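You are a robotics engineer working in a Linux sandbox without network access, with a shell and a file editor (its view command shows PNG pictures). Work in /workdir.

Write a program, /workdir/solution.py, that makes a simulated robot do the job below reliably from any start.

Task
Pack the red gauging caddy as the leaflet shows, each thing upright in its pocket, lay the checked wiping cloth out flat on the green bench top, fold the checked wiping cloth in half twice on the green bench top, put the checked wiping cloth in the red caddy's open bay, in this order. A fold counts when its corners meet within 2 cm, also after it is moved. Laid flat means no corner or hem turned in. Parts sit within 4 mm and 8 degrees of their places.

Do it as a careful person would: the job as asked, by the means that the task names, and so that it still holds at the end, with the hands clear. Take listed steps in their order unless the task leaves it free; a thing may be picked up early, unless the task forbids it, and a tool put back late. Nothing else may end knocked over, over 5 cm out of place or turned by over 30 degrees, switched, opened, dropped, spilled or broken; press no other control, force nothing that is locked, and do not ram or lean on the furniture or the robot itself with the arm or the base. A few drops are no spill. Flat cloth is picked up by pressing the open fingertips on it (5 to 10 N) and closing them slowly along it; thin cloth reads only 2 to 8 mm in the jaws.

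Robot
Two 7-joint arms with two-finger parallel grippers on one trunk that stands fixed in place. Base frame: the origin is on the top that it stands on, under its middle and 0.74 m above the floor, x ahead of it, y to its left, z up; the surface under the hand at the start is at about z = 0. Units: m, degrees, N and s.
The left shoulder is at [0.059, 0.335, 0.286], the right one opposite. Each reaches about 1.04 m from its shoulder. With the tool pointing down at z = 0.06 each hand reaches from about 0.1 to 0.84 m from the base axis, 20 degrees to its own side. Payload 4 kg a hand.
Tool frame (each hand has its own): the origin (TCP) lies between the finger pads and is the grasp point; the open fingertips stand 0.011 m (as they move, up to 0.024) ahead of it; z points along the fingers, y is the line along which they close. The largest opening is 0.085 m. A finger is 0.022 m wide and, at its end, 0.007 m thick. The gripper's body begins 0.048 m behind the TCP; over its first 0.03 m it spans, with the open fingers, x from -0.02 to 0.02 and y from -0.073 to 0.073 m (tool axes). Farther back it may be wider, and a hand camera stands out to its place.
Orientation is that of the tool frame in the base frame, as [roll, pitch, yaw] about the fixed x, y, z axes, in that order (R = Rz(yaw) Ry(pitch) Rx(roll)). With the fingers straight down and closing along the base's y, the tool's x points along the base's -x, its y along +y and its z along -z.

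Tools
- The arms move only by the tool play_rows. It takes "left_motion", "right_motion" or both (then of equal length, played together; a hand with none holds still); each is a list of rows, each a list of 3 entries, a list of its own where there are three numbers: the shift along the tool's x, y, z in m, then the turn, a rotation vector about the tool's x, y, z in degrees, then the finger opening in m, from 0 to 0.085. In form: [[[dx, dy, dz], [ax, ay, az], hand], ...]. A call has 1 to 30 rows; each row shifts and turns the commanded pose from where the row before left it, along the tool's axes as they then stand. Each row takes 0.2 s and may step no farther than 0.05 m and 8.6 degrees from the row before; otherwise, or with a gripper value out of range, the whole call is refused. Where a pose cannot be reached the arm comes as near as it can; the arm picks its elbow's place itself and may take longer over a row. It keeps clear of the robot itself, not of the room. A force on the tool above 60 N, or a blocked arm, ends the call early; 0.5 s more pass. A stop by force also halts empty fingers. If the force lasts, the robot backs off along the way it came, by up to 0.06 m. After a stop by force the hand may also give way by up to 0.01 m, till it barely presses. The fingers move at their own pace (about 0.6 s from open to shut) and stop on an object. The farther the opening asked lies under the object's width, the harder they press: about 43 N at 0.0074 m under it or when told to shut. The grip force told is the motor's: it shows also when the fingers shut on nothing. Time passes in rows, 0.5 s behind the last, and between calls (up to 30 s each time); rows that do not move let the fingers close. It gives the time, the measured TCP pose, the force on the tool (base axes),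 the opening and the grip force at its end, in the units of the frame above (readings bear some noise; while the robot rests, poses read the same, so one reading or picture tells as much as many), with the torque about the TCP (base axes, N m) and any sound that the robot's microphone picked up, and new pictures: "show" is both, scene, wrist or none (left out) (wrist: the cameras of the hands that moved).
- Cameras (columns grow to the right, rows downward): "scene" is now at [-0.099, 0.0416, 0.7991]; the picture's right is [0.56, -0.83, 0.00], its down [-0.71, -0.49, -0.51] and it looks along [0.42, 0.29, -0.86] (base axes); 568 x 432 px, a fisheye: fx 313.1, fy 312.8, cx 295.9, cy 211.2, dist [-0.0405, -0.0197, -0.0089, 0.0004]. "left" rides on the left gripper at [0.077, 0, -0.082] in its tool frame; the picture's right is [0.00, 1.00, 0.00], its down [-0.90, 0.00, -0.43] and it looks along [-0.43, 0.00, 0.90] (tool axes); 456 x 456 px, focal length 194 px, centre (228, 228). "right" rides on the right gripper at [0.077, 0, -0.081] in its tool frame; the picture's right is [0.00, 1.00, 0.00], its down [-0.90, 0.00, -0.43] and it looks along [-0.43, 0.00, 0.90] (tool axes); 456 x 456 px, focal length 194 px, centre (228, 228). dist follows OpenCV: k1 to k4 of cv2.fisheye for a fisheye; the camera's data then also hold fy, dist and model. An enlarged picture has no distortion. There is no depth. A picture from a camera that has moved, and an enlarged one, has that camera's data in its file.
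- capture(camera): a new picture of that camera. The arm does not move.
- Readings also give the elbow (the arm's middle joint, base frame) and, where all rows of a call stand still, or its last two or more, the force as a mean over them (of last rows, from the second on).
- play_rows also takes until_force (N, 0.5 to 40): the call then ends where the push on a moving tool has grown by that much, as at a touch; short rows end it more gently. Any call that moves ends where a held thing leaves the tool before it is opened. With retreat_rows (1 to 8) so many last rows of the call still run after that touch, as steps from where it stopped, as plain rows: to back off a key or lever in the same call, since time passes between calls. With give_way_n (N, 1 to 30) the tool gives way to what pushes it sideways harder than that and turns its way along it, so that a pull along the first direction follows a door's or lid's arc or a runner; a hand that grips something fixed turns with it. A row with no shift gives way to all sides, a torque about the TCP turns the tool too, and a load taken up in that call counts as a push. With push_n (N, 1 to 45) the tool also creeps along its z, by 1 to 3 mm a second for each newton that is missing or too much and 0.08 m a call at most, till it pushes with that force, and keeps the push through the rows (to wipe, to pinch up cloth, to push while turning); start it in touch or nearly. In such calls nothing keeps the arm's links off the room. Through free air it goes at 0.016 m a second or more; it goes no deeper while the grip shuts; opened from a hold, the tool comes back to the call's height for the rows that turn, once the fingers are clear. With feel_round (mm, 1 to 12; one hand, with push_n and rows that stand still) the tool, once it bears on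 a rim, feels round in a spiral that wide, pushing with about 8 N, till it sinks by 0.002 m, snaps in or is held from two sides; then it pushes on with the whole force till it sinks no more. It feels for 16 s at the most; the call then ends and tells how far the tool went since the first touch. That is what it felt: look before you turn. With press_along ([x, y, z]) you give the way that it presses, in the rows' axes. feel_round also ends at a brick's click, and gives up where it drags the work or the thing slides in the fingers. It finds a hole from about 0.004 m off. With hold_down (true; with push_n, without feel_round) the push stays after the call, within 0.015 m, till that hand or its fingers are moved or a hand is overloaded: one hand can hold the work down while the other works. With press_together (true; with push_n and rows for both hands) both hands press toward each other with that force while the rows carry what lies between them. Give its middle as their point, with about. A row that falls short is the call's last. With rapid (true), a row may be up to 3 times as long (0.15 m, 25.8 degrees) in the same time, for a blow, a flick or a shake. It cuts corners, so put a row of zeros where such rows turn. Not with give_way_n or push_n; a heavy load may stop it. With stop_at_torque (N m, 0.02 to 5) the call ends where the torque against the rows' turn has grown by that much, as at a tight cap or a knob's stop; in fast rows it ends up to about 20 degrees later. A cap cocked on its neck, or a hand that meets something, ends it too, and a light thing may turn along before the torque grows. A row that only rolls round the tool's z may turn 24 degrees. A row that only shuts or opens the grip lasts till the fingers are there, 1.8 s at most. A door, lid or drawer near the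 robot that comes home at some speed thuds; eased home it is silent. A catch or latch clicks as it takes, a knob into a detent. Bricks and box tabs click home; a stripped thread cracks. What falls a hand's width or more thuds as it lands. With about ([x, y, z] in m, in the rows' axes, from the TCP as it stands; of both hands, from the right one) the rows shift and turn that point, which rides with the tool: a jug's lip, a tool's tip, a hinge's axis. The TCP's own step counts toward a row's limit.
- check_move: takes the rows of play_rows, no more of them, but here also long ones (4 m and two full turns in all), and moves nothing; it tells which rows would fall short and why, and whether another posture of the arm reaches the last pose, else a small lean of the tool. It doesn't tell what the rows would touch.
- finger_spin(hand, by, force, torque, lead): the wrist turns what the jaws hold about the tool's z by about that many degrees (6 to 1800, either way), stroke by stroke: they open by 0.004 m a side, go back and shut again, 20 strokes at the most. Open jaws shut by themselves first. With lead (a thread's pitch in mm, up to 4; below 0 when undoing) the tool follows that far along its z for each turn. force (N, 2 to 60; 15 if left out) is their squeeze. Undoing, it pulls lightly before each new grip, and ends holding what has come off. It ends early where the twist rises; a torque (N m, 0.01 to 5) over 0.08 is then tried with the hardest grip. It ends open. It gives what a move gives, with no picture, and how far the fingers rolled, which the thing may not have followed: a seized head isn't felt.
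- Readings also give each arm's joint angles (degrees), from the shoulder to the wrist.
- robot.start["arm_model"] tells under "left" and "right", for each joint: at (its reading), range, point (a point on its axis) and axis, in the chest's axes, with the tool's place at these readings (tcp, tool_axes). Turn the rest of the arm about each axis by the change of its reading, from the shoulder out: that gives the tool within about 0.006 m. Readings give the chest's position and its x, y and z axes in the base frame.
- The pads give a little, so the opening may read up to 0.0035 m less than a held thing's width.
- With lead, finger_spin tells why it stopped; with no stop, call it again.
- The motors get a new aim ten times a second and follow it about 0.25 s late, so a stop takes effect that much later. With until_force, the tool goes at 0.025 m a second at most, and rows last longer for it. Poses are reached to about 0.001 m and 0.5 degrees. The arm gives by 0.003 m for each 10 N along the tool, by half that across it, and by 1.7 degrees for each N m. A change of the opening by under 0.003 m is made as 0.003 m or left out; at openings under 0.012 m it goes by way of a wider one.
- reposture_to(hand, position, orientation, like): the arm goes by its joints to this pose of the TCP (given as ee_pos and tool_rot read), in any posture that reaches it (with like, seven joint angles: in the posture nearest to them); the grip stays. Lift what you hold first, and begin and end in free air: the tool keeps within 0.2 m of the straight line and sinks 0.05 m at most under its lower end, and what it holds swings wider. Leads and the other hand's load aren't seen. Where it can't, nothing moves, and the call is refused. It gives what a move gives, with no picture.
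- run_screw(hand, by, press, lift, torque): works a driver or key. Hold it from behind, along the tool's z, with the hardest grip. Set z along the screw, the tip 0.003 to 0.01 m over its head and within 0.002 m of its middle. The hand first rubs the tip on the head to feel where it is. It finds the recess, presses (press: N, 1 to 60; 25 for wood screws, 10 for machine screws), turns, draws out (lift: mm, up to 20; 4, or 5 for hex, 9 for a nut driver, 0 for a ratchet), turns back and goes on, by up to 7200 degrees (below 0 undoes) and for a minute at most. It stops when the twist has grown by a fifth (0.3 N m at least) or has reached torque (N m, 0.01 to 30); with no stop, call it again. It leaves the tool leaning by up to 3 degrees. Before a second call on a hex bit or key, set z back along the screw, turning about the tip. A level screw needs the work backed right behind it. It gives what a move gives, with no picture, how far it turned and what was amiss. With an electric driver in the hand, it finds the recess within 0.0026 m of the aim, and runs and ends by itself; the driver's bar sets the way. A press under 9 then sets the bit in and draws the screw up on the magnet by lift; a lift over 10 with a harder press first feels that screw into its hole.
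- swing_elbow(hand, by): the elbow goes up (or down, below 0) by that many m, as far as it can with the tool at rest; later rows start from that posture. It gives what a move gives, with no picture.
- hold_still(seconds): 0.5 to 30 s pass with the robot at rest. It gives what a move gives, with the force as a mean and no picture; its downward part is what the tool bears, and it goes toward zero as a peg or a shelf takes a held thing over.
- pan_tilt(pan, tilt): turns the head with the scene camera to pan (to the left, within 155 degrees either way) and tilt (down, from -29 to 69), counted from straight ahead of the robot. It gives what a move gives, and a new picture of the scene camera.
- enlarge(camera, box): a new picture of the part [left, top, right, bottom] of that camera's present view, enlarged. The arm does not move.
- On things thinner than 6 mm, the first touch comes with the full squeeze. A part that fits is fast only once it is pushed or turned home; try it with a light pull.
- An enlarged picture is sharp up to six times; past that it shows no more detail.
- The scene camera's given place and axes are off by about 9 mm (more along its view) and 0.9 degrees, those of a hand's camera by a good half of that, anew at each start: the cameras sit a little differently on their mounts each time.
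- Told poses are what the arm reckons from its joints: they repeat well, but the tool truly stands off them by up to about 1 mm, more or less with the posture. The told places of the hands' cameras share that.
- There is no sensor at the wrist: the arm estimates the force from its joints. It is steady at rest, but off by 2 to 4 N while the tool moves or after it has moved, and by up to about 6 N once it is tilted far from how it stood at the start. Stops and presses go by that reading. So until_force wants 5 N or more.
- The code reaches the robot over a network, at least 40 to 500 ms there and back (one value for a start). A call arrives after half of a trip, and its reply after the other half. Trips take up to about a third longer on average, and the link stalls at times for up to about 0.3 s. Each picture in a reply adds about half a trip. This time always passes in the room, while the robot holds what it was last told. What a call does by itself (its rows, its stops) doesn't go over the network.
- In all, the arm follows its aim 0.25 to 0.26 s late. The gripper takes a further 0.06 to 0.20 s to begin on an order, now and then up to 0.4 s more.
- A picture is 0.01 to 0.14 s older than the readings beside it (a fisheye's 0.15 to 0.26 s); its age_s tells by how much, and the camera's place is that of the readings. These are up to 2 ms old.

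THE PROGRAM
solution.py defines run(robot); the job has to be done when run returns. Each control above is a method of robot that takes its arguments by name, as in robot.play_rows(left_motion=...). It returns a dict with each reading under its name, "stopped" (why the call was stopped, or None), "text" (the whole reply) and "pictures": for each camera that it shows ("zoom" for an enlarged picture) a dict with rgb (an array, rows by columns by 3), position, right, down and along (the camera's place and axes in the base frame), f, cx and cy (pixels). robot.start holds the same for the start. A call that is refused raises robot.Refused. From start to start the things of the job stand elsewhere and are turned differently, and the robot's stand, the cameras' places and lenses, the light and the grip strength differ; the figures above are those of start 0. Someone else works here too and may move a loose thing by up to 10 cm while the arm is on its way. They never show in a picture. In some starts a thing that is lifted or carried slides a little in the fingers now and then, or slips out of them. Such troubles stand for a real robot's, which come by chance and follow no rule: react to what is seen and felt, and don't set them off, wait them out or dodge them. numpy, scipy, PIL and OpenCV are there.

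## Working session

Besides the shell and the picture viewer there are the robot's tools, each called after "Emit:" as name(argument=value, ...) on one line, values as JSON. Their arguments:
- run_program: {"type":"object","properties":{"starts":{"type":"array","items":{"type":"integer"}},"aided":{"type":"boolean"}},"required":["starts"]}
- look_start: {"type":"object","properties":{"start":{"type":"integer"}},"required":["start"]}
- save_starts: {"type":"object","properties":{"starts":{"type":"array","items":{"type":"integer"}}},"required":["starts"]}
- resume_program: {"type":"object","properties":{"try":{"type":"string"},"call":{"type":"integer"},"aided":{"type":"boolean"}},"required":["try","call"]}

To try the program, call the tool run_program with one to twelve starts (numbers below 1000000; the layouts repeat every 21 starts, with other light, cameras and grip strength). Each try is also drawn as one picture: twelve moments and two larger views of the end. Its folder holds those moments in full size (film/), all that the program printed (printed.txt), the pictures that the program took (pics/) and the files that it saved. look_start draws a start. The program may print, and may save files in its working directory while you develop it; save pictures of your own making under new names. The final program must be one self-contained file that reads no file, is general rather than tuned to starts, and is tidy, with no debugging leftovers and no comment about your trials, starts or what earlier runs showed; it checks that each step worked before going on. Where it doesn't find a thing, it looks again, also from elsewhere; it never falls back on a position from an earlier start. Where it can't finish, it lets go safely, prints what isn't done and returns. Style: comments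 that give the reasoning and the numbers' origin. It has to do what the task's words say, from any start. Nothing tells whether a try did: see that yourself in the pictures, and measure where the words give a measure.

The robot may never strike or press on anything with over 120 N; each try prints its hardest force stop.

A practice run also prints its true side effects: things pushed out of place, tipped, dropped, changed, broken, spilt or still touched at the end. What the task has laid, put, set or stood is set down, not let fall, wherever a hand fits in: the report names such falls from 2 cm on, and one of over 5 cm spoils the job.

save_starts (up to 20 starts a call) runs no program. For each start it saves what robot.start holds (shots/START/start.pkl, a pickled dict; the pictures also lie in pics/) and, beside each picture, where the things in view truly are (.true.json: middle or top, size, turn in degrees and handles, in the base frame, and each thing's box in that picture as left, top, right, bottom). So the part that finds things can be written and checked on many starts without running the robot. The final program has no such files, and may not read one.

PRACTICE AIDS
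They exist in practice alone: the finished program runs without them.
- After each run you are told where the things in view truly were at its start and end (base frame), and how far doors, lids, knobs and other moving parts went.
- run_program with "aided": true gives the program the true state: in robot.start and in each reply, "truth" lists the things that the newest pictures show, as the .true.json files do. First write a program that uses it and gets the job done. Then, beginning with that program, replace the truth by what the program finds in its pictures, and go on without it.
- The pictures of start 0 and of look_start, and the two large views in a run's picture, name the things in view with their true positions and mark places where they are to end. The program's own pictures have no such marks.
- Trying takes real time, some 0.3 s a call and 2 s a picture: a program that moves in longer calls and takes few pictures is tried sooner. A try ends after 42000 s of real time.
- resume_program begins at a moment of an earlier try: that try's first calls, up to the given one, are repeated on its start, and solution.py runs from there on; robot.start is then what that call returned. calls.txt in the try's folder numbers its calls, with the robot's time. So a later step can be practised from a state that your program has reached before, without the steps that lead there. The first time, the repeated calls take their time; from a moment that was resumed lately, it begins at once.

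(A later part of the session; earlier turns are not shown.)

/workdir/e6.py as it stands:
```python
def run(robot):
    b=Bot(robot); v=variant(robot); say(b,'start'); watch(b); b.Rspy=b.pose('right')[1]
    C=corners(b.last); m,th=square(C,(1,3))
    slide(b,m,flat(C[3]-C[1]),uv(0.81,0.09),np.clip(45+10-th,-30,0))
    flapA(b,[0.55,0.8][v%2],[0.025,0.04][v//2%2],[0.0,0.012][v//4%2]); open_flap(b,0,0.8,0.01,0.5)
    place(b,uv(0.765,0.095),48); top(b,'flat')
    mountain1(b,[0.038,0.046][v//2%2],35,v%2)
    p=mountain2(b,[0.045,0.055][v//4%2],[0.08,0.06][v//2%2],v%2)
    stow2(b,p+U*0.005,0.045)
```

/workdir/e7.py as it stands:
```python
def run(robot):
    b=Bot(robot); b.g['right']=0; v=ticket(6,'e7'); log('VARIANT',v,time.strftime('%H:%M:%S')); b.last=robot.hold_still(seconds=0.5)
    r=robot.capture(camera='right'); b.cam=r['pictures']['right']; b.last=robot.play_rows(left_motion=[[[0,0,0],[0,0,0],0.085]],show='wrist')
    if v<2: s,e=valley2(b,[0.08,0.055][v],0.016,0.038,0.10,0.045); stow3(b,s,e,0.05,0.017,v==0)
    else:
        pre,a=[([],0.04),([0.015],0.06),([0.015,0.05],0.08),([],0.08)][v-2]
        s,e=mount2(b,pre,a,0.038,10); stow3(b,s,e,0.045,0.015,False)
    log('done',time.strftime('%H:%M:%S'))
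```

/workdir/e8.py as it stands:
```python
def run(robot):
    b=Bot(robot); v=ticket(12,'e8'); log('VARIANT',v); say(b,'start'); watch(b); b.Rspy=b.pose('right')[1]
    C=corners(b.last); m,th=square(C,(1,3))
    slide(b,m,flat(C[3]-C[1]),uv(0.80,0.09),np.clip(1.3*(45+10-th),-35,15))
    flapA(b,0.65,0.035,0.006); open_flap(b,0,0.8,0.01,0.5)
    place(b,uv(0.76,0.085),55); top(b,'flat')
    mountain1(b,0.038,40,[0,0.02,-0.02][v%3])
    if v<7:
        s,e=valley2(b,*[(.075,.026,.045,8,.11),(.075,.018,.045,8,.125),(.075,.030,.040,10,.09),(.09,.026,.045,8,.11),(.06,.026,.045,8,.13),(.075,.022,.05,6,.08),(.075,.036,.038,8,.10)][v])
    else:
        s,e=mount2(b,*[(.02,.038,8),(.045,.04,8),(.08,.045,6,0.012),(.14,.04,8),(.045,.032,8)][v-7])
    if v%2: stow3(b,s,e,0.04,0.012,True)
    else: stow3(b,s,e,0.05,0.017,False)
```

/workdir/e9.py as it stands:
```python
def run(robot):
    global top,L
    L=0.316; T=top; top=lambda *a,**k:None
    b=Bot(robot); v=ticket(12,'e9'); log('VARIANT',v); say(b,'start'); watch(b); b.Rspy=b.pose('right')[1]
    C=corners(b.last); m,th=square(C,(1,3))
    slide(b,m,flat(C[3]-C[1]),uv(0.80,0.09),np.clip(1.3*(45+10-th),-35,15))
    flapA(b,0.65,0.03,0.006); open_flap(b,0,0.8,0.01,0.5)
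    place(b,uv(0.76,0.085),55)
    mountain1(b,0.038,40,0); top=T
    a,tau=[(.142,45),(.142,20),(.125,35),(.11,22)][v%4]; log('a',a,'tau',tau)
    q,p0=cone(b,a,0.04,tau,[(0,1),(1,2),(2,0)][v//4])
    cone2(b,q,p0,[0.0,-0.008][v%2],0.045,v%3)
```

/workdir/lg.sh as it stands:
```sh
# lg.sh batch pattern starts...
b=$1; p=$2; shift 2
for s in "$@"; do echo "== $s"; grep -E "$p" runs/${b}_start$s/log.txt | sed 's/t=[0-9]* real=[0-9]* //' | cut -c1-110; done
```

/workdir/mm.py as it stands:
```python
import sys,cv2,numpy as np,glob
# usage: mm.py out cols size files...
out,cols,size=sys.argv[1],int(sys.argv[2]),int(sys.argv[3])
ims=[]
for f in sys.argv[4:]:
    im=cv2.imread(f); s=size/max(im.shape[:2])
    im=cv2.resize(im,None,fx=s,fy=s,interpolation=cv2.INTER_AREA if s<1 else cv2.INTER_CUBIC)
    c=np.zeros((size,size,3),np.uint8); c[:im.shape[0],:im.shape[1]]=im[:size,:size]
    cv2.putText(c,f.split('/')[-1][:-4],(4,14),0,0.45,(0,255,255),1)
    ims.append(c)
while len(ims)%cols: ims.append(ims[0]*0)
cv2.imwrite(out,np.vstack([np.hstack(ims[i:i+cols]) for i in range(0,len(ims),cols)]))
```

Emit:
run_program(starts=[33,34,35,36,37,38,39,40,41,42,43,44], aided=true)

```text
start 33: the program ran to its end; ended at 102 s after 52 calls; force stops 0; side effects: tg cloth is still touched; picture: runs/024_start33/film.png
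truly, at the start (base frame, m): dip bottle middle [0.404, -0.063, 0.048], turned 123.0 degrees; dip bottle middle [0.175, 0.047, 0.048], turned -69.0 degrees; dip tape middle [0.319, 0.089, 0.032], turned -109.0 degrees; water paste tub middle [0.264, -0.077, 0.026], turned 173.0 degrees; fuel paste tub middle [0.094, 0.24, 0.029], turned -76.0 degrees; dip weight middle [0.136, 0.152, 0.044], turned -63.0 degrees; safety torch middle [0.227, 0.179, 0.048], turned 124.0 degrees; cased thermometer middle [0.117, -0.018, 0.072], turned -135.0 degrees; checked wiping cloth middle [0.521, 0.656, 0.004], its own corners [[0.482, 0.7, 0.002], [0.303, 0.618, 0.014], [0.61, 0.639, 0.002], [0.734, 0.682, 0.001]], 69% lying open; green bench top top [0.403, 0.304, 0.0], turned -135.0 degrees; red caddy's open bay top [0.218, 0.425, 0.004], turned -135.0 degrees; leaflet middle [0.553, 0.225, 0.133], turned -133.0 degrees; gauging caddy middle [0.269, 0.375, 0.019], turned -135.0 degrees
truly, at the end (base frame, m): dip bottle middle [0.404, -0.063, 0.048], turned 123.0 degrees; dip bottle middle [0.175, 0.047, 0.048], turned -69.0 degrees; water paste tub middle [0.264, -0.077, 0.026], turned 173.0 degrees; fuel paste tub middle [0.094, 0.24, 0.029], turned -76.0 degrees; dip weight middle [0.136, 0.152, 0.044], turned -63.0 degrees; safety torch middle [0.227, 0.179, 0.048], turned 124.0 degrees; cased thermometer middle [0.117, -0.018, 0.072], turned -135.0 degrees; checked wiping cloth middle [0.499, 0.629, 0.005], its own corners [[0.546, 0.82, 0.002], [0.305, 0.618, 0.001], [0.529, 0.422, 0.001], [0.65, 0.717, 0.001]], 75% lying open; green bench top top [0.403, 0.304, 0.0], turned -135.0 degrees; red caddy's open bay top [0.218, 0.425, 0.004], turned -135.0 degrees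; gauging caddy middle [0.269, 0.375, 0.019], turned -135.0 degrees; leaflet middle [0.553, 0.225, 0.133], turned -133.0 degrees

start 34: the program ran to its end; ended at 97 s after 52 calls; force stops 0; side effects: none; picture: runs/024_start34/film.png
truly, at the start (base frame, m): dip bottle middle [0.343, -0.045, 0.048], turned 13.0 degrees; dip bottle middle [0.17, 0.125, 0.048], turned 94.0 degrees; dip tape middle [0.158, 0.255, 0.032], turned 46.0 degrees; water paste tub middle [0.269, 0.145, 0.026], turned -164.0 degrees; fuel paste tub middle [0.109, 0.199, 0.029], turned -40.0 degrees; dip weight middle [0.272, 0.014, 0.044], turned -14.0 degrees; safety torch middle [0.233, 0.207, 0.048], turned -128.0 degrees; cased thermometer middle [0.117, -0.018, 0.072], turned -135.0 degrees; checked wiping cloth middle [0.525, 0.609, 0.004], its own corners [[0.493, 0.657, 0.002], [0.304, 0.601, 0.014], [0.611, 0.578, 0.002], [0.739, 0.605, 0.001]], 69% lying open; green bench top top [0.403, 0.304, 0.0], turned -135.0 degrees; red caddy's open bay top [0.218, 0.425, 0.004], turned -135.0 degrees; leaflet middle [0.563, 0.187, 0.133], turned -125.0 degrees; gauging caddy middle [0.269, 0.375, 0.019], turned -135.0 degrees
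truly, at the end (base frame, m): dip bottle middle [0.343, -0.045, 0.048], turned 13.0 degrees; dip bottle middle [0.17, 0.125, 0.048], turned 94.0 degrees; dip tape middle [0.158, 0.255, 0.032], turned 46.0 degrees; water paste tub middle [0.269, 0.145, 0.026], turned -164.0 degrees; fuel paste tub middle [0.109, 0.199, 0.029], turned -40.0 degrees; dip weight middle [0.272, 0.014, 0.044], turned -14.0 degrees; safety torch middle [0.233, 0.207, 0.048], turned -128.0 degrees; cased thermometer middle [0.117, -0.018, 0.072], turned -135.0 degrees; checked wiping cloth middle [0.514, 0.638, 0.006], its own corners [[0.584, 0.775, 0.001], [0.309, 0.648, 0.001], [0.539, 0.434, 0.014], [0.691, 0.707, 0.001]], 77% lying open; green bench top top [0.403, 0.304, 0.0], turned -135.0 degrees; red caddy's open bay top [0.218, 0.425, 0.004], turned -135.0 degrees; gauging caddy middle [0.269, 0.375, 0.019], turned -135.0 degrees; leaflet middle [0.563, 0.187, 0.133], turned -125.0 degrees

start 35: the program ran to its end; ended at 208 s after 97 calls; force stops 0; side effects: none; picture: runs/024_start35/film.png
truly, at the start (base frame, m): dip bottle middle [0.239, 0.181, 0.048], turned -25.0 degrees; dip bottle middle [0.107, 0.249, 0.048], turned -29.0 degrees; dip tape middle [0.019, 0.093, 0.032], turned -107.0 degrees; water paste tub middle [0.205, 0.087, 0.026], turned -116.0 degrees; fuel paste tub middle [0.031, 0.182, 0.029], turned -144.0 degrees; dip weight middle [0.282, 0.131, 0.044], turned -162.0 degrees; safety torch middle [0.266, -0.054, 0.048], turned 46.0 degrees; cased thermometer middle [0.117, -0.018, 0.072], turned -135.0 degrees; checked wiping cloth middle [0.525, 0.646, 0.004], its own corners [[0.478, 0.68, 0.002], [0.321, 0.561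, 0.014], [0.617, 0.647, 0.002], [0.727, 0.718, 0.001]], 69% lying open; green bench top top [0.403, 0.304, 0.0], turned -135.0 degrees; red caddy's open bay top [0.218, 0.425, 0.004], turned -135.0 degrees; leaflet middle [0.593, 0.222, 0.133], turned -128.0 degrees; gauging caddy middle [0.269, 0.375, 0.019], turned -135.0 degrees
truly, at the end (base frame, m): dip bottle middle [0.239, 0.181, 0.048], turned -25.0 degrees; dip bottle middle [0.107, 0.249, 0.048], turned -29.0 degrees; dip tape middle [0.019, 0.093, 0.032], turned -107.0 degrees; water paste tub middle [0.205, 0.087, 0.026], turned -116.0 degrees; fuel paste tub middle [0.031, 0.182, 0.029], turned -144.0 degrees; dip weight middle [0.282, 0.131, 0.044], turned -162.0 degrees; safety torch middle [0.266, -0.054, 0.048], turned 46.0 degrees; cased thermometer middle [0.117, -0.018, 0.072], turned -135.0 degrees; checked wiping cloth middle [0.21, 0.404, 0.012], its own corners [[0.29, 0.376, 0.013], [0.289, 0.407, 0.005], [0.304, 0.378, 0.008], [0.306, 0.381, 0.009]], 24% lying open; green bench top top [0.403, 0.304, 0.0], turned -135.0 degrees; red caddy's open bay top [0.218, 0.425, 0.004], turned -135.0 degrees; gauging caddy middle [0.269, 0.375, 0.019], turned -135.0 degrees; leaflet middle [0.593, 0.222, 0.133], turned -128.0 degrees

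start 36: the program ran to its end; ended at 194 s after 96 calls; force stops 0; side effects: none; picture: runs/024_start36/film.png
truly, at the start (base frame, m): dip bottle middle [0.144, 0.283, 0.048], turned -111.0 degrees; dip bottle middle [0.151, -0.139, 0.048], turned 76.0 degrees; dip tape middle [0.057, 0.176, 0.032], turned -18.0 degrees; water paste tub middle [0.194, 0.19, 0.026], turned 51.0 degrees; fuel paste tub middle [0.253, -0.045, 0.029], turned 27.0 degrees; dip weight middle [0.279, 0.136, 0.044], turned 41.0 degrees; safety torch middle [0.202, 0.045, 0.048], turned 47.0 degrees; cased thermometer middle [0.117, -0.018, 0.072], turned -135.0 degrees; checked wiping cloth middle [0.554, 0.628, 0.004], its own corners [[0.506, 0.661, 0.002], [0.352, 0.539, 0.014], [0.646, 0.632, 0.002], [0.754, 0.705, 0.001]], 70% lying open; green bench top top [0.403, 0.304, 0.0], turned -135.0 degrees; red caddy's open bay top [0.218, 0.425, 0.004], turned -135.0 degrees; leaflet middle [0.514, 0.101, 0.133], turned -138.0 degrees; gauging caddy middle [0.269, 0.375, 0.019], turned -135.0 degrees
truly, at the end (base frame, m): dip bottle middle [0.144, 0.283, 0.048], turned -111.0 degrees; dip bottle middle [0.151, -0.139, 0.048], turned 76.0 degrees; dip tape middle [0.057, 0.176, 0.032], turned -18.0 degrees; water paste tub middle [0.194, 0.19, 0.026], turned 51.0 degrees; fuel paste tub middle [0.253, -0.045, 0.029], turned 27.0 degrees; dip weight middle [0.279, 0.136, 0.044], turned 41.0 degrees; safety torch middle [0.202, 0.045, 0.048], turned 47.0 degrees; cased thermometer middle [0.117, -0.018, 0.072], turned -135.0 degrees; checked wiping cloth middle [0.433, 0.632, 0.005], its own corners [[0.541, 0.645, 0.008], [0.538, 0.613, 0.001],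 [0.537, 0.628, 0.004], [0.534, 0.607, 0.004]], 27% lying open; green bench top top [0.403, 0.304, 0.0], turned -135.0 degrees; red caddy's open bay top [0.218, 0.425, 0.004], turned -135.0 degrees; gauging caddy middle [0.269, 0.375, 0.019], turned -135.0 degrees; leaflet middle [0.514, 0.101, 0.133], turned -138.0 degrees

start 37: the program ran to its end; ended at 104 s after 52 calls; force stops 0; side effects: tg cloth is still touched; picture: runs/024_start37/film.png
truly, at the start (base frame, m): dip bottle middle [0.032, 0.205, 0.048], turned -151.0 degrees; dip bottle middle [0.232, -0.05, 0.048], turned 80.0 degrees; dip tape middle [0.14, 0.284, 0.032], turned 1.0 degrees; water paste tub middle [0.085, 0.143, 0.026], turned -55.0 degrees; fuel paste tub middle [0.266, 0.14, 0.029], turned -77.0 degrees; dip weight middle [0.294, 0.071, 0.044], turned -30.0 degrees; safety torch middle [0.217, -0.158, 0.048], turned -101.0 degrees; cased thermometer middle [0.117, -0.018, 0.072], turned -135.0 degrees; checked wiping cloth middle [0.501, 0.638, 0.004], its own corners [[0.462, 0.682, 0.002], [0.283, 0.6, 0.014], [0.59, 0.621, 0.002], [0.714, 0.664, 0.001]], 69% lying open; green bench top top [0.403, 0.304, 0.0], turned -135.0 degrees; red caddy's open bay top [0.218, 0.425, 0.004], turned -135.0 degrees; leaflet middle [0.572, 0.194, 0.133], turned -123.0 degrees; gauging caddy middle [0.269, 0.375, 0.019], turned -135.0 degrees
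truly, at the end (base frame, m): dip bottle middle [0.032, 0.205, 0.048], turned -151.0 degrees; dip bottle middle [0.232, -0.05, 0.048], turned 80.0 degrees; dip tape middle [0.14, 0.284, 0.032], turned 1.0 degrees; water paste tub middle [0.085, 0.143, 0.026], turned -55.0 degrees; fuel paste tub middle [0.266, 0.14, 0.029], turned -77.0 degrees; dip weight middle [0.294, 0.071, 0.044], turned -30.0 degrees; safety torch middle [0.217, -0.158, 0.048], turned -101.0 degrees; cased thermometer middle [0.117, -0.018, 0.072], turned -135.0 degrees; checked wiping cloth middle [0.48, 0.636, 0.004], its own corners [[0.487, 0.836, 0.001], [0.286, 0.595, 0.001], [0.52, 0.445, 0.009], [0.591, 0.753, 0.001]], 70% lying open; green bench top top [0.403, 0.304, 0.0], turned -135.0 degrees; red caddy's open bay top [0.218, 0.425, 0.004], turned -135.0 degrees; gauging caddy middle [0.269, 0.375, 0.019], turned -135.0 degrees; leaflet middle [0.572, 0.194, 0.133], turned -123.0 degrees

start 38: the program ran to its end; ended at 111 s after 52 calls; force stops 0; side effects: none; picture: runs/024_start38/film.png
truly, at the start (base frame, m): dip bottle middle [0.254, 0.161, 0.048], turned -105.0 degrees; dip bottle middle [0.131, 0.076, 0.048], turned 149.0 degrees; dip tape middle [0.229, -0.015, 0.032], turned 49.0 degrees; water paste tub middle [0.11, 0.185, 0.026], turned -101.0 degrees; fuel paste tub middle [0.192, 0.121, 0.029], turned -144.0 degrees; dip weight middle [0.142, 0.275, 0.044], turned -171.0 degrees; safety torch middle [0.13, -0.147, 0.048], turned -151.0 degrees; cased thermometer middle [0.117, -0.018, 0.072], turned -135.0 degrees; checked wiping cloth middle [0.515, 0.634, 0.004], its own corners [[0.467, 0.667, 0.002], [0.315, 0.542,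 0.014], [0.606, 0.639, 0.002], [0.714, 0.715, 0.001]], 70% lying open; green bench top top [0.403, 0.304, 0.0], turned -135.0 degrees; red caddy's open bay top [0.218, 0.425, 0.004], turned -135.0 degrees; leaflet middle [0.524, 0.15, 0.133], turned -139.0 degrees; gauging caddy middle [0.269, 0.375, 0.019], turned -135.0 degrees
truly, at the end (base frame, m): dip bottle middle [0.254, 0.161, 0.048], turned -105.0 degrees; dip bottle middle [0.131, 0.076, 0.048], turned 149.0 degrees; dip tape middle [0.229, -0.015, 0.032], turned 49.0 degrees; water paste tub middle [0.11, 0.185, 0.026], turned -101.0 degrees; fuel paste tub middle [0.192, 0.121, 0.029], turned -144.0 degrees; dip weight middle [0.142, 0.275, 0.044], turned -171.0 degrees; safety torch middle [0.13, -0.147, 0.048], turned -151.0 degrees; cased thermometer middle [0.117, -0.018, 0.072], turned -135.0 degrees; checked wiping cloth middle [0.511, 0.64, 0.007], its own corners [[0.567, 0.83, 0.001], [0.308, 0.65, 0.001], [0.535, 0.433, 0.01], [0.637, 0.73, 0.001]], 76% lying open; green bench top top [0.403, 0.304, 0.0], turned -135.0 degrees; red caddy's open bay top [0.218, 0.425, 0.004], turned -135.0 degrees; gauging caddy middle [0.269, 0.375, 0.019], turned -135.0 degrees; leaflet middle [0.524, 0.15, 0.133], turned -139.0 degrees

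start 39: the program ran to its end; ended at 208 s after 101 calls; force stops 0; side effects: none; picture: runs/024_start39/film.png
truly, at the start (base frame, m): dip bottle middle [0.041, 0.16, 0.048], turned 38.0 degrees; dip bottle middle [0.192, -0.09, 0.048], turned 118.0 degrees; dip tape middle [0.125, 0.218, 0.032], turned 89.0 degrees; water paste tub middle [0.137, 0.08, 0.026], turned 14.0 degrees; fuel paste tub middle [0.235, 0.012, 0.029], turned -79.0 degrees; dip weight middle [0.058, 0.053, 0.044], turned 1.0 degrees; safety torch middle [0.219, 0.145, 0.048], turned 135.0 degrees; cased thermometer middle [0.117, -0.018, 0.072], turned -135.0 degrees; checked wiping cloth middle [0.558, 0.614, 0.004], its own corners [[0.515, 0.654, 0.002], [0.345, 0.554, 0.014], [0.649, 0.605, 0.002], [0.767, 0.662, 0.001]], 70% lying open; green bench top top [0.403, 0.304, 0.0], turned -135.0 degrees; red caddy's open bay top [0.218, 0.425, 0.004], turned -135.0 degrees; leaflet middle [0.472, 0.167, 0.133], turned -133.0 degrees; gauging caddy middle [0.269, 0.375, 0.019], turned -135.0 degrees
truly, at the end (base frame, m): dip bottle middle [0.041, 0.16, 0.048], turned 38.0 degrees; dip bottle middle [0.192, -0.09, 0.048], turned 118.0 degrees; dip tape middle [0.125, 0.218, 0.032], turned 89.0 degrees; water paste tub middle [0.137, 0.08, 0.026], turned 14.0 degrees; fuel paste tub middle [0.235, 0.012, 0.029], turned -79.0 degrees; dip weight middle [0.058, 0.053, 0.044], turned 1.0 degrees; safety torch middle [0.219, 0.145, 0.048], turned 135.0 degrees; cased thermometer middle [0.117, -0.018, 0.072], turned -135.0 degrees; checked wiping cloth middle [0.214, 0.433, 0.01], its own corners [[0.327, 0.451, 0.007], [0.321, 0.453, 0.005], [0.309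, 0.415, 0.008], [0.316, 0.455, 0.007]], 28% lying open; green bench top top [0.403, 0.304, 0.0], turned -135.0 degrees; red caddy's open bay top [0.218, 0.425, 0.004], turned -135.0 degrees; leaflet middle [0.471, 0.165, 0.133], turned -133.0 degrees; gauging caddy middle [0.269, 0.375, 0.019], turned -135.0 degrees

start 40: the program ran to its end; ended at 104 s after 52 calls; force stops 0; side effects: tg cloth is still touched; picture: runs/024_start40/film.png
truly, at the start (base frame, m): dip bottle middle [0.166, 0.055, 0.048], turned 125.0 degrees; dip bottle middle [0.173, -0.113, 0.048], turned 146.0 degrees; dip tape middle [0.14, 0.213, 0.032], turned -45.0 degrees; water paste tub middle [0.203, 0.203, 0.026], turned -59.0 degrees; fuel paste tub middle [0.267, 0.016, 0.029], turned 100.0 degrees; dip weight middle [0.337, 0.11, 0.044], turned 24.0 degrees; safety torch middle [0.075, 0.231, 0.048], turned -97.0 degrees; cased thermometer middle [0.117, -0.018, 0.072], turned -135.0 degrees; checked wiping cloth middle [0.52, 0.634, 0.004], its own corners [[0.469, 0.662, 0.002], [0.33, 0.522, 0.014], [0.611, 0.647, 0.002], [0.711, 0.733, 0.001]], 69% lying open; green bench top top [0.403, 0.304, 0.0], turned -135.0 degrees; red caddy's open bay top [0.218, 0.425, 0.004], turned -135.0 degrees; leaflet middle [0.555, 0.248, 0.133], turned -133.0 degrees; gauging caddy middle [0.269, 0.375, 0.019], turned -135.0 degrees
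truly, at the end (base frame, m): dip bottle middle [0.166, 0.055, 0.048], turned 125.0 degrees; dip bottle middle [0.173, -0.113, 0.048], turned 146.0 degrees; dip tape middle [0.14, 0.213, 0.032], turned -45.0 degrees; water paste tub middle [0.203, 0.203, 0.026], turned -59.0 degrees; fuel paste tub middle [0.267, 0.016, 0.029], turned 100.0 degrees; safety torch middle [0.075, 0.231, 0.048], turned -97.0 degrees; cased thermometer middle [0.117, -0.018, 0.072], turned -135.0 degrees; checked wiping cloth middle [0.486, 0.642, 0.004], its own corners [[0.486, 0.842, 0.001], [0.284, 0.603, 0.001], [0.54, 0.444, 0.008], [0.627, 0.75, 0.002]], 78% lying open; green bench top top [0.403, 0.304, 0.0], turned -135.0 degrees; red caddy's open bay top [0.218, 0.425, 0.004], turned -135.0 degrees; gauging caddy middle [0.269, 0.375, 0.019], turned -135.0 degrees; leaflet middle [0.557, 0.243, 0.133], turned -134.0 degrees

start 41: the program ran to its end; ended at 224 s after 97 calls; force stops 0; side effects: none; picture: runs/024_start41/film.png
truly, at the start (base frame, m): dip bottle middle [0.288, -0.087, 0.048], turned 45.0 degrees; dip bottle middle [0.241, -0.032, 0.048], turned -39.0 degrees; dip tape middle [0.276, 0.138, 0.032], turned -13.0 degrees; water paste tub middle [0.211, 0.216, 0.026], turned 57.0 degrees; fuel paste tub middle [0.177, 0.049, 0.029], turned -161.0 degrees; dip weight middle [0.126, 0.237, 0.044], turned 69.0 degrees; safety torch middle [0.13, 0.105, 0.048], turned 17.0 degrees; cased thermometer middle [0.117, -0.018, 0.072], turned -135.0 degrees; checked wiping cloth middle [0.528, 0.59, 0.004], its own corners [[0.486, 0.631, 0.002], [0.315, 0.532, 0.014], [0.619, 0.58, 0.002], [0.738, 0.635, 0.001]], 69% lying open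; green bench top top [0.403, 0.304, 0.0], turned -135.0 degrees; red caddy's open bay top [0.218, 0.425, 0.004], turned -135.0 degrees; leaflet middle [0.545, 0.137, 0.133], turned -130.0 degrees; gauging caddy middle [0.269, 0.375, 0.019], turned -135.0 degrees
truly, at the end (base frame, m): dip bottle middle [0.288, -0.087, 0.048], turned 45.0 degrees; dip bottle middle [0.241, -0.032, 0.048], turned -39.0 degrees; dip tape middle [0.276, 0.138, 0.032], turned -13.0 degrees; water paste tub middle [0.211, 0.216, 0.026], turned 57.0 degrees; fuel paste tub middle [0.177, 0.049, 0.029], turned -161.0 degrees; dip weight middle [0.126, 0.237, 0.044], turned 69.0 degrees; safety torch middle [0.13, 0.105, 0.048], turned 17.0 degrees; cased thermometer middle [0.117, -0.018, 0.072], turned -135.0 degrees; checked wiping cloth middle [0.214, 0.415, 0.009], its own corners [[0.324, 0.451, 0.006], [0.302, 0.395, 0.005], [0.317, 0.433, 0.005], [0.333, 0.405, 0.005]], 30% lying open; green bench top top [0.403, 0.304, 0.0], turned -135.0 degrees; red caddy's open bay top [0.218, 0.425, 0.004], turned -135.0 degrees; gauging caddy middle [0.269, 0.375, 0.019], turned -135.0 degrees; leaflet middle [0.545, 0.137, 0.133], turned -130.0 degrees

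start 42: the program ran to its end; ended at 230 s after 96 calls; force stops 0; side effects: none; picture: runs/024_start42/film.png
truly, at the start (base frame, m): dip bottle middle [0.298, 0.128, 0.048], turned -137.0 degrees; dip bottle middle [0.243, 0.079, 0.048], turned -117.0 degrees; dip tape middle [0.052, 0.214, 0.032], turned -108.0 degrees; water paste tub middle [0.218, -0.088, 0.026], turned 87.0 degrees; fuel paste tub middle [0.141, 0.153, 0.029], turned -145.0 degrees; dip weight middle [0.173, 0.233, 0.044], turned -79.0 degrees; safety torch middle [0.194, 0.035, 0.048], turned 150.0 degrees; cased thermometer middle [0.117, -0.018, 0.072], turned -135.0 degrees; checked wiping cloth middle [0.543, 0.629, 0.004], its own corners [[0.499, 0.669, 0.002], [0.331, 0.567, 0.014], [0.634, 0.62, 0.002], [0.751, 0.679, 0.001]], 69% lying open; green bench top top [0.403, 0.304, 0.0], turned -135.0 degrees; red caddy's open bay top [0.218, 0.425, 0.004], turned -135.0 degrees; leaflet middle [0.519, 0.106, 0.133], turned -142.0 degrees; gauging caddy middle [0.269, 0.375, 0.019], turned -135.0 degrees
truly, at the end (base frame, m): dip bottle middle [0.298, 0.128, 0.048], turned -137.0 degrees; dip bottle middle [0.243, 0.079, 0.048], turned -117.0 degrees; dip tape middle [0.052, 0.214, 0.032], turned -108.0 degrees; water paste tub middle [0.218, -0.088, 0.026], turned 87.0 degrees; fuel paste tub middle [0.141, 0.153, 0.029], turned -145.0 degrees; dip weight middle [0.173, 0.233, 0.044], turned -79.0 degrees; safety torch middle [0.194, 0.035, 0.048], turned 150.0 degrees; cased thermometer middle [0.117, -0.018, 0.072], turned -135.0 degrees; checked wiping cloth middle [0.234, 0.45, 0.018], its own corners [[0.312, 0.416, 0.013], [0.29, 0.55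, 0.001], [0.31, 0.542, 0.038], [0.315, 0.432, 0.028]], 29% lying open; green bench top top [0.403, 0.304, 0.0], turned -135.0 degrees; red caddy's open bay top [0.218, 0.425, 0.004], turned -135.0 degrees; gauging caddy middle [0.269, 0.375, 0.019], turned -135.0 degrees; leaflet middle [0.519, 0.106, 0.133], turned -142.0 degrees

start 43: the program ran to its end; ended at 189 s after 97 calls; force stops 0; side effects: none; picture: runs/024_start43/film.png
truly, at the start (base frame, m): dip bottle middle [0.311, 0.118, 0.048], turned -59.0 degrees; dip bottle middle [0.179, -0.044, 0.048], turned -111.0 degrees; dip tape middle [0.153, 0.183, 0.032], turned 154.0 degrees; water paste tub middle [0.243, 0.081, 0.026], turned 42.0 degrees; fuel paste tub middle [0.04, 0.237, 0.029], turned -153.0 degrees; dip weight middle [0.225, 0.148, 0.044], turned -175.0 degrees; safety torch middle [0.179, 0.099, 0.048], turned 155.0 degrees; cased thermometer middle [0.117, -0.018, 0.072], turned -135.0 degrees; checked wiping cloth middle [0.512, 0.63, 0.004], its own corners [[0.464, 0.663, 0.002], [0.312, 0.537, 0.014], [0.604, 0.635, 0.002], [0.711, 0.711, 0.001]], 69% lying open; green bench top top [0.403, 0.304, 0.0], turned -135.0 degrees; red caddy's open bay top [0.218, 0.425, 0.004], turned -135.0 degrees; leaflet middle [0.533, 0.13, 0.133], turned -134.0 degrees; gauging caddy middle [0.269, 0.375, 0.019], turned -135.0 degrees
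truly, at the end (base frame, m): dip bottle middle [0.311, 0.118, 0.048], turned -59.0 degrees; dip bottle middle [0.179, -0.044, 0.048], turned -111.0 degrees; dip tape middle [0.153, 0.183, 0.032], turned 154.0 degrees; water paste tub middle [0.243, 0.081, 0.026], turned 42.0 degrees; fuel paste tub middle [0.04, 0.237, 0.029], turned -153.0 degrees; dip weight middle [0.225, 0.148, 0.044], turned -175.0 degrees; safety torch middle [0.179, 0.099, 0.048], turned 155.0 degrees; cased thermometer middle [0.117, -0.018, 0.072], turned -135.0 degrees; checked wiping cloth middle [0.235, 0.449, 0.02], its own corners [[0.294, 0.571, 0.001], [0.303, 0.406, 0.005], [0.317, 0.408, 0.013], [0.314, 0.556, 0.001]], 34% lying open; green bench top top [0.403, 0.304, 0.0], turned -135.0 degrees; red caddy's open bay top [0.218, 0.425, 0.004], turned -135.0 degrees; gauging caddy middle [0.269, 0.375, 0.019], turned -135.0 degrees; leaflet middle [0.533, 0.13, 0.133], turned -134.0 degrees

start 44: the program ran to its end; ended at 110 s after 52 calls; force stops 0; side effects: tg cloth is still touched; picture: runs/024_start44/film.png
truly, at the start (base frame, m): dip bottle middle [0.305, 0.135, 0.048], turned -130.0 degrees; dip bottle middle [0.101, 0.233, 0.048], turned -79.0 degrees; dip tape middle [0.121, 0.073, 0.032], turned 85.0 degrees; water paste tub middle [0.2, 0.139, 0.026], turned 61.0 degrees; fuel paste tub middle [0.194, 0.004, 0.029], turned -86.0 degrees; dip weight middle [0.23, 0.082, 0.044], turned 33.0 degrees; safety torch middle [0.261, -0.026, 0.048], turned 18.0 degrees; cased thermometer middle [0.117, -0.018, 0.072], turned -135.0 degrees; checked wiping cloth middle [0.519, 0.596, 0.004], its own corners [[0.47, 0.629, 0.002],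 [0.317, 0.506, 0.014], [0.61, 0.599, 0.002], [0.719, 0.673, 0.001]], 69% lying open; green bench top top [0.403, 0.304, 0.0], turned -135.0 degrees; red caddy's open bay top [0.218, 0.425, 0.004], turned -135.0 degrees; leaflet middle [0.489, 0.114, 0.133], turned -136.0 degrees; gauging caddy middle [0.269, 0.375, 0.019], turned -135.0 degrees
truly, at the end (base frame, m): dip bottle middle [0.101, 0.233, 0.048], turned -79.0 degrees; dip tape middle [0.121, 0.073, 0.032], turned 85.0 degrees; water paste tub middle [0.2, 0.139, 0.026], turned 61.0 degrees; fuel paste tub middle [0.194, 0.004, 0.029], turned -86.0 degrees; dip weight middle [0.23, 0.082, 0.044], turned 33.0 degrees; safety torch middle [0.261, -0.026, 0.048], turned 18.0 degrees; cased thermometer middle [0.117, -0.018, 0.072], turned -135.0 degrees; checked wiping cloth middle [0.497, 0.637, 0.003], its own corners [[0.518, 0.838, 0.001], [0.29, 0.625, 0.001], [0.532, 0.433, 0.01], [0.646, 0.729, 0.001]], 79% lying open; green bench top top [0.403, 0.304, 0.0], turned -135.0 degrees; red caddy's open bay top [0.218, 0.425, 0.004], turned -135.0 degrees; gauging caddy middle [0.269, 0.375, 0.019], turned -135.0 degrees; leaflet middle [0.489, 0.114, 0.133], turned -136.0 degrees
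```

```bash
cd /workdir; bash lg.sh 024 "^(VAR|  nip|ABORT|M1|F2 +max|slid +max|held +max|hang +max|turned +max|BAY +max|  pinned|  touch|  faces)" 33 34 35 36 37 38 39 40 41 42 43 44 | sed 's/| open.*top/t/'; python mm.py /tmp/a.png 6 300 runs/024_start*/top_*_{bay,abort}.png
```

```text
== 33
VAR kind pinned off 0.018 a 0.06 twist 15
  nip left w 38 touch 2.1 -> 2.9 
  nip right w 38 touch 1.7 -> 1.2 
ABORT right pinch
== 34
VAR kind faces off 0 a 0.045 twist 28
  nip left w 38 touch 1.5 -> 2.8 
  nip right w 38 touch 0.9 -> 0.0 
ABORT right pinch
== 35
VAR kind faces off 0.018 a 0.06 twist 15
  nip left w 38 touch 0.9 -> 2.4 
  nip right w 38 touch 0.9 -> 2.0 
M1 2-1:36,-6,11 3-0:35,-3,3 0.46 0.019
  faces 2.7 F [-4.9, 8.7, 2.8]
F2     max 42 | 0,0,12 11,0,7 42,-5,7 6,0,1 t 41
slid   max 45 | 0,0,13 0,-17,7 -7,-44,6 -1,-9,1 t 36
  faces 5.1 F [-3.0, 7.9, 3.3]
held   max 46 | 0,0,13 0,-18,7 -7,-45,6 -1,-11,1 t 36
hang   max 112 | 0,0,58 -13,53,78 -6,59,69 -1,112,57 t 211
turned max 112 | 0,0,51 -49,-15,75 -57,-6,65 -112,-10,54 t 207
BAY    max 33 | 0,0,13 15,-8,9 11,-8,8 21,23,5 t 39
== 36
VAR kind pinned off 0.018 a 0.045 twist 15
  nip left w 38 touch 1.3 -> 2.1 
  nip right w 38 touch 0.9 -> 2.3 
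M1 2-1:8,17,15 3-0:-2,17,2 0.5 0.018
  faces 2.3 F [-5.6, 2.6, 1.5]
F2     max 40 | 0,0,6 -32,-25,4 -15,-11,4 -24,-23,1 t 23
slid   max 40 | 0,0,6 -33,-24,4 -15,-11,4 -25,-22,1 t 24
  touch 3.1
  pinned 0.0
held   max 39 | 0,0,8 -32,-22,4 -16,-10,4 -25,-21,1 t 26
hang   max 39 | 0,0,8 -32,-22,4 -15,-9,4 -25,-21,1 t 24
BAY    max 39 | 0,0,8 -32,-22,4 -15,-9,4 -25,-21,1 t 24
== 37
VAR kind pinned off 0 a 0.045 twist 28
  nip left w 38 touch 1.2 -> 2.1 
  nip right w 38 touch 0.7 -> 0.0 
ABORT right pinch
== 38
VAR kind faces off 0.018 a 0.045 twist 15
  nip left w 38 touch 1.2 -> 2.7 
  nip right w 38 touch 0.0 -> 0.0 
ABORT right pinch
== 39
VAR kind pinned off 0 a 0.06 twist 15
  nip left w 38 touch 0.8 -> 2.0 
  nip right w 38 touch 1.5 -> 2.4 
M1 2-1:2,-20,9 3-0:5,-15,3 0.52 0.023
  faces 2.4 F [-1.8, 1.8, -1.7]
F2     max 36 | 0,0,2 1,10,2 -19,-4,3 13,13,1 t 28
slid   max 36 | 0,0,2 1,10,2 -19,-5,3 13,13,1 t 25
  touch 2.9
  pinned 4.8
held   max 37 | 0,0,2 1,11,2 -20,-6,3 12,13,1 t 27
hang   max 36 | 0,0,3 1,11,2 -19,-5,2 12,13,1 t 95
BAY    max 41 | 0,0,7 -5,11,7 -38,-13,8 -3,6,5 t 28
== 40
VAR kind faces off 0.018 a 0.045 twist 28
  nip left w 38 touch 1.6 -> 2.8 
  nip right w 38 touch 1.6 -> 1.2 
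ABORT right pinch
== 41
VAR kind faces off 0 a 0.06 twist 15
  nip left w 38 touch 1.5 -> 2.3 
  nip right w 38 touch 1.2 -> 1.5 
M1 2-1:41,21,7 3-0:-30,17,3 0.52 0.029
  faces 2.3 F [-5.2, 2.9, -2.0]
F2     max 49 | 0,0,5 -33,-29,1 1,6,4 -39,-13,1 t 28
slid   max 49 | 0,0,4 -28,36,1 6,0,3 -11,41,1 t 27
  faces 4.2 F [-5.0, 2.7, -1.1]
held   max 48 | 0,0,4 -28,35,1 6,1,2 -12,42,1 t 26
hang   max 65 | 0,0,23 -33,1,40 -3,10,32 -27,33,72 t 208
turned max 68 | 0,0,19 9,-29,38 -6,-4,29 -33,-30,70 t 205
BAY    max 60 | 0,0,6 -26,-39,5 -18,-8,5 -55,-24,5 t 28
== 42
VAR kind pinned off 0 a 0.045 twist 15
  nip left w 38 touch 1.2 -> 3.2 
  nip right w 38 touch 1.3 -> 2.4 
M1 2-1:-14,-3,10 3-0:-15,-1,4 0.46 0.033
  faces 2.7 F [-6.2, 1.7, -0.9]
F2     max 19 | 0,0,8 -16,-2,4 -18,-4,4 -4,1,1 t 33
slid   max 18 | 0,0,9 -16,-2,4 -17,-4,3 -1,0,1 t 26
  touch 4.4
  pinned 2.0
held   max 18 | 0,0,8 -16,-2,4 -16,-5,3 -1,0,1 t 26
hang   max 71 | 0,0,14 23,10,8 51,23,8 62,33,1 t 97
BAY    max 136 | 0,0,13 13,9,28 88,91,38 79,110,1 t 68
== 43
VAR kind faces off 0 a 0.045 twist 15
  nip left w 38 touch 2.1 -> 2.0 
  nip right w 38 touch 1.0 -> 2.4 
M1 2-1:5,-2,12 3-0:1,0,3 0.52 0.028
  faces 2.4 F [-6.6, 4.2, 0.9]
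F2     max 16 | 0,0,8 -2,-11,5 1,-16,4 -4,-8,1 t 33
slid   max 16 | 0,0,8 -10,1,5 -15,-2,4 -8,3,1 t 33
  faces 2.4 F [-4.6, 4.4, 0.5]
held   max 17 | 0,0,9 -11,4,5 -16,1,4 -8,6,1 t 32
hang   max 59 | 0,0,3 -11,4,1 -33,-18,48 -23,0,46 t 205
turned max 72 | 0,0,3 -3,-11,1 -4,-57,46 -23,-51,48 t 203
BAY    max 165 | 0,0,1 4,-25,1 -99,-132,13 -110,-123,5 t 56
== 44
VAR kind pinned off 0.018 a 0.045 twist 28
  nip left w 38 touch 1.2 -> 2.3 
  nip right w 38 touch 1.6 -> 0.0 
ABORT right pinch
```

View /tmp/a.png

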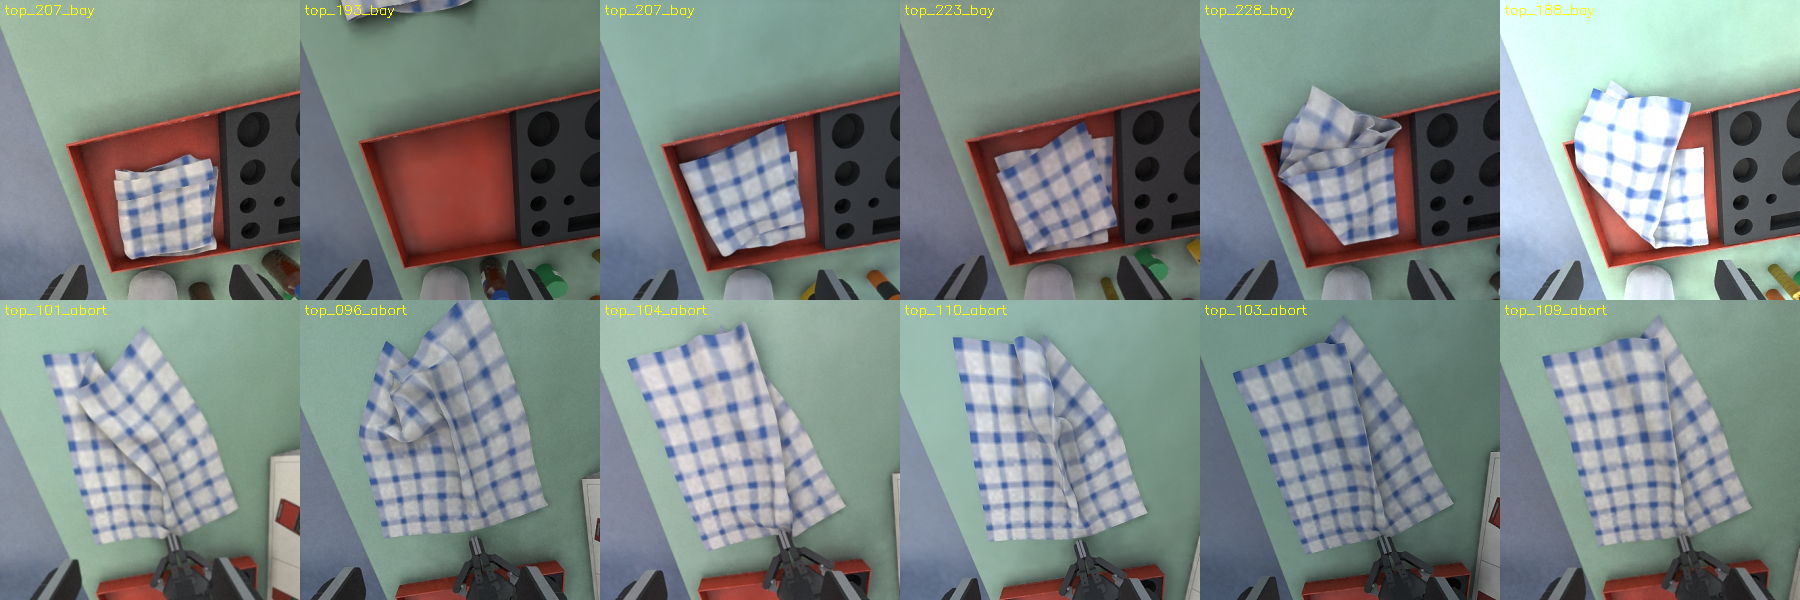

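```bash
cd /workdir; bash lg.sh 022 "^(VAR|F2 +max|held +max|hang +max|down|BAY +max)" $(ls -d runs/022_* | sed 's/.*start//' | grep -vE '^(2|12|14)$') ; python mm.py /tmp/a.png 5 360 runs/022_start*/top_*_bay.png; grep -n "mountain1" e6.py e7.py e8.py e9.py | cut -c1-200
```

```text
== 0
VAR off 0.03 stroke 1 0.008
F2     max 21 | 0,0,8 -13,-9,7 7,-14,7 1,-6,1 | open 0.27 top 30
held   max 21 | 0,0,13 9,-2,6 18,-1,2 8,-8,-2 | open 0.27 top 25
hang   max 17 | 0,0,234 8,0,229 17,-3,231 9,8,226 | open 0.10 top 234
down   max 54 | 0,0,55 5,-9,48 19,2,40 21,38,28 | open 0.15 top 70
BAY    max 39 | 0,0,21 1,-6,12 -8,-13,6 -1,25,5 | open 0.18 top 55
== 1
VAR off 0.02 stroke 0 0.008
F2     max 12 | 0,0,7 3,-4,5 1,-4,2 -4,4,1 | open 0.27 top 29
held   max 17 | 0,0,15 5,4,9 8,-1,4 -2,-5,-1 | open 0.27 top 29
hang   max 17 | 0,0,226 6,4,230 9,6,224 0,16,220 | open 0.07 top 231
down   max 66 | 0,0,48 14,-8,46 34,14,29 24,49,17 | open 0.22 top 49
BAY    max 63 | 0,0,14 3,-4,5 8,25,5 -7,58,5 | open 0.24 top 47
== 16
VAR off 0.04 stroke 0 0.0055
F2     max 17 | 0,0,11 -2,1,7 2,2,5 -4,13,1 | open 0.26 top 29
held   max 22 | 0,0,19 1,-1,13 4,-5,12 -8,-8,1 | open 0.27 top 28
hang   max 20 | 0,0,229 2,8,227 5,8,223 -5,16,218 | open 0.10 top 229
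down   max 21 | 0,0,51 8,-4,48 8,-8,44 14,1,35 | open 0.18 top 51
BAY    max 11 | 0,0,14 -1,-2,9 0,-4,7 -4,6,5 | open 0.20 top 49
== 4
VAR off 0.04 stroke 0 0.008
F2     max 15 | 0,0,7 2,-9,5 8,-11,3 -1,-4,1 | open 0.27 top 31
held   max 14 | 0,0,11 9,2,11 13,6,10 5,-4,3 | open 0.27 top 28
hang   max 15 | 0,0,223 9,-1,227 13,0,230 8,8,220 | open 0.12 top 230
down   max 24 | 0,0,45 8,-14,48 11,-19,51 18,-13,35 | open 0.17 top 57
BAY    max 18 | 0,0,11 5,-9,8 12,-12,6 -1,-8,5 | open 0.19 top 53
== 5
VAR off 0.03 stroke 0 0.0055
F2     max 13 | 0,0,6 4,-2,4 5,-1,3 -2,9,1 | open 0.27 top 28
held   max 18 | 0,0,18 3,4,17 4,1,15 -6,-4,3 | open 0.27 top 30
hang   max 24 | 0,0,224 4,4,231 4,6,227 -1,23,219 | open 0.07 top 231
down   max 37 | 0,0,48 18,-18,54 19,-19,49 33,-13,37 | open 0.22 top 54
BAY    max 11 | 0,0,10 5,-5,9 6,-5,7 0,4,5 | open 0.25 top 47
== 6
VAR off 0.02 stroke 1 0.008
F2     max 34 | 0,0,9 -1,3,7 8,-16,17 -13,5,1 | open 0.28 top 29
held   max 40 | 0,0,10 -4,-1,0 20,8,-6 -7,-20,-15 | open 0.27 top 28
hang   max 80 | 0,0,225 -3,10,225 21,4,232 -39,33,187 | open 0.09 top 232
down   max 86 | 0,0,50 20,-1,45 30,-25,49 6,45,5 | open 0.24 top 52
BAY    max 82 | 0,0,20 2,1,18 13,-23,7 -30,48,6 | open 0.28 top 29
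== 7
VAR off 0.03 stroke 0 0.008
F2     max 13 | 0,0,10 6,-8,3 5,-9,3 -4,-1,1 | open 0.27 top 25
held   max 17 | 0,0,14 6,8,2 11,4,2 3,-4,-1 | open 0.28 top 26
hang   max 17 | 0,0,224 8,2,232 11,1,226 4,8,217 | open 0.09 top 232
down   max 18 | 0,0,45 11,-8,49 11,-11,46 11,-6,32 | open 0.21 top 53
BAY    max 14 | 0,0,12 9,-8,8 8,-11,7 -2,-2,5 | open 0.25 top 52
== 8
VAR off 0.02 stroke 0 0.0055
F2     max 18 | 0,0,7 3,-7,6 6,-16,9 -4,-11,1 | open 0.27 top 25
held   max 21 | 0,0,11 6,4,3 18,7,4 13,-4,-1 | open 0.28 top 26
hang   max 25 | 0,0,220 6,9,227 15,4,229 11,23,217 | open 0.07 top 229
down   max 44 | 0,0,43 25,-9,44 28,-18,48 38,-11,25 | open 0.24 top 48
BAY    max 22 | 0,0,11 8,-6,10 12,-18,14 8,-9,5 | open 0.27 top 33
== 9
VAR off 0.04 stroke 1 0.008
F2     max 21 | 0,0,11 7,-4,4 13,-10,3 -7,-3,1 | open 0.28 top 28
held   max 27 | 0,0,17 4,11,10 12,-12,-3 4,-9,5 | open 0.27 top 27
hang   max 29 | 0,0,224 6,12,234 14,20,209 6,13,211 | open 0.11 top 235
down   max 32 | 0,0,46 15,-9,54 23,-16,30 11,-10,31 | open 0.20 top 54
BAY    max 20 | 0,0,16 12,-2,18 16,-7,5 1,0,5 | open 0.23 top 41
e6.py:7:    mountain1(b,[0.038,0.046][v//2%2],35,v%2)
e8.py:7:    mountain1(b,0.038,40,[0,0.02,-0.02][v%3])
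e9.py:9:    mountain1(b,0.038,40,0); top=T
```

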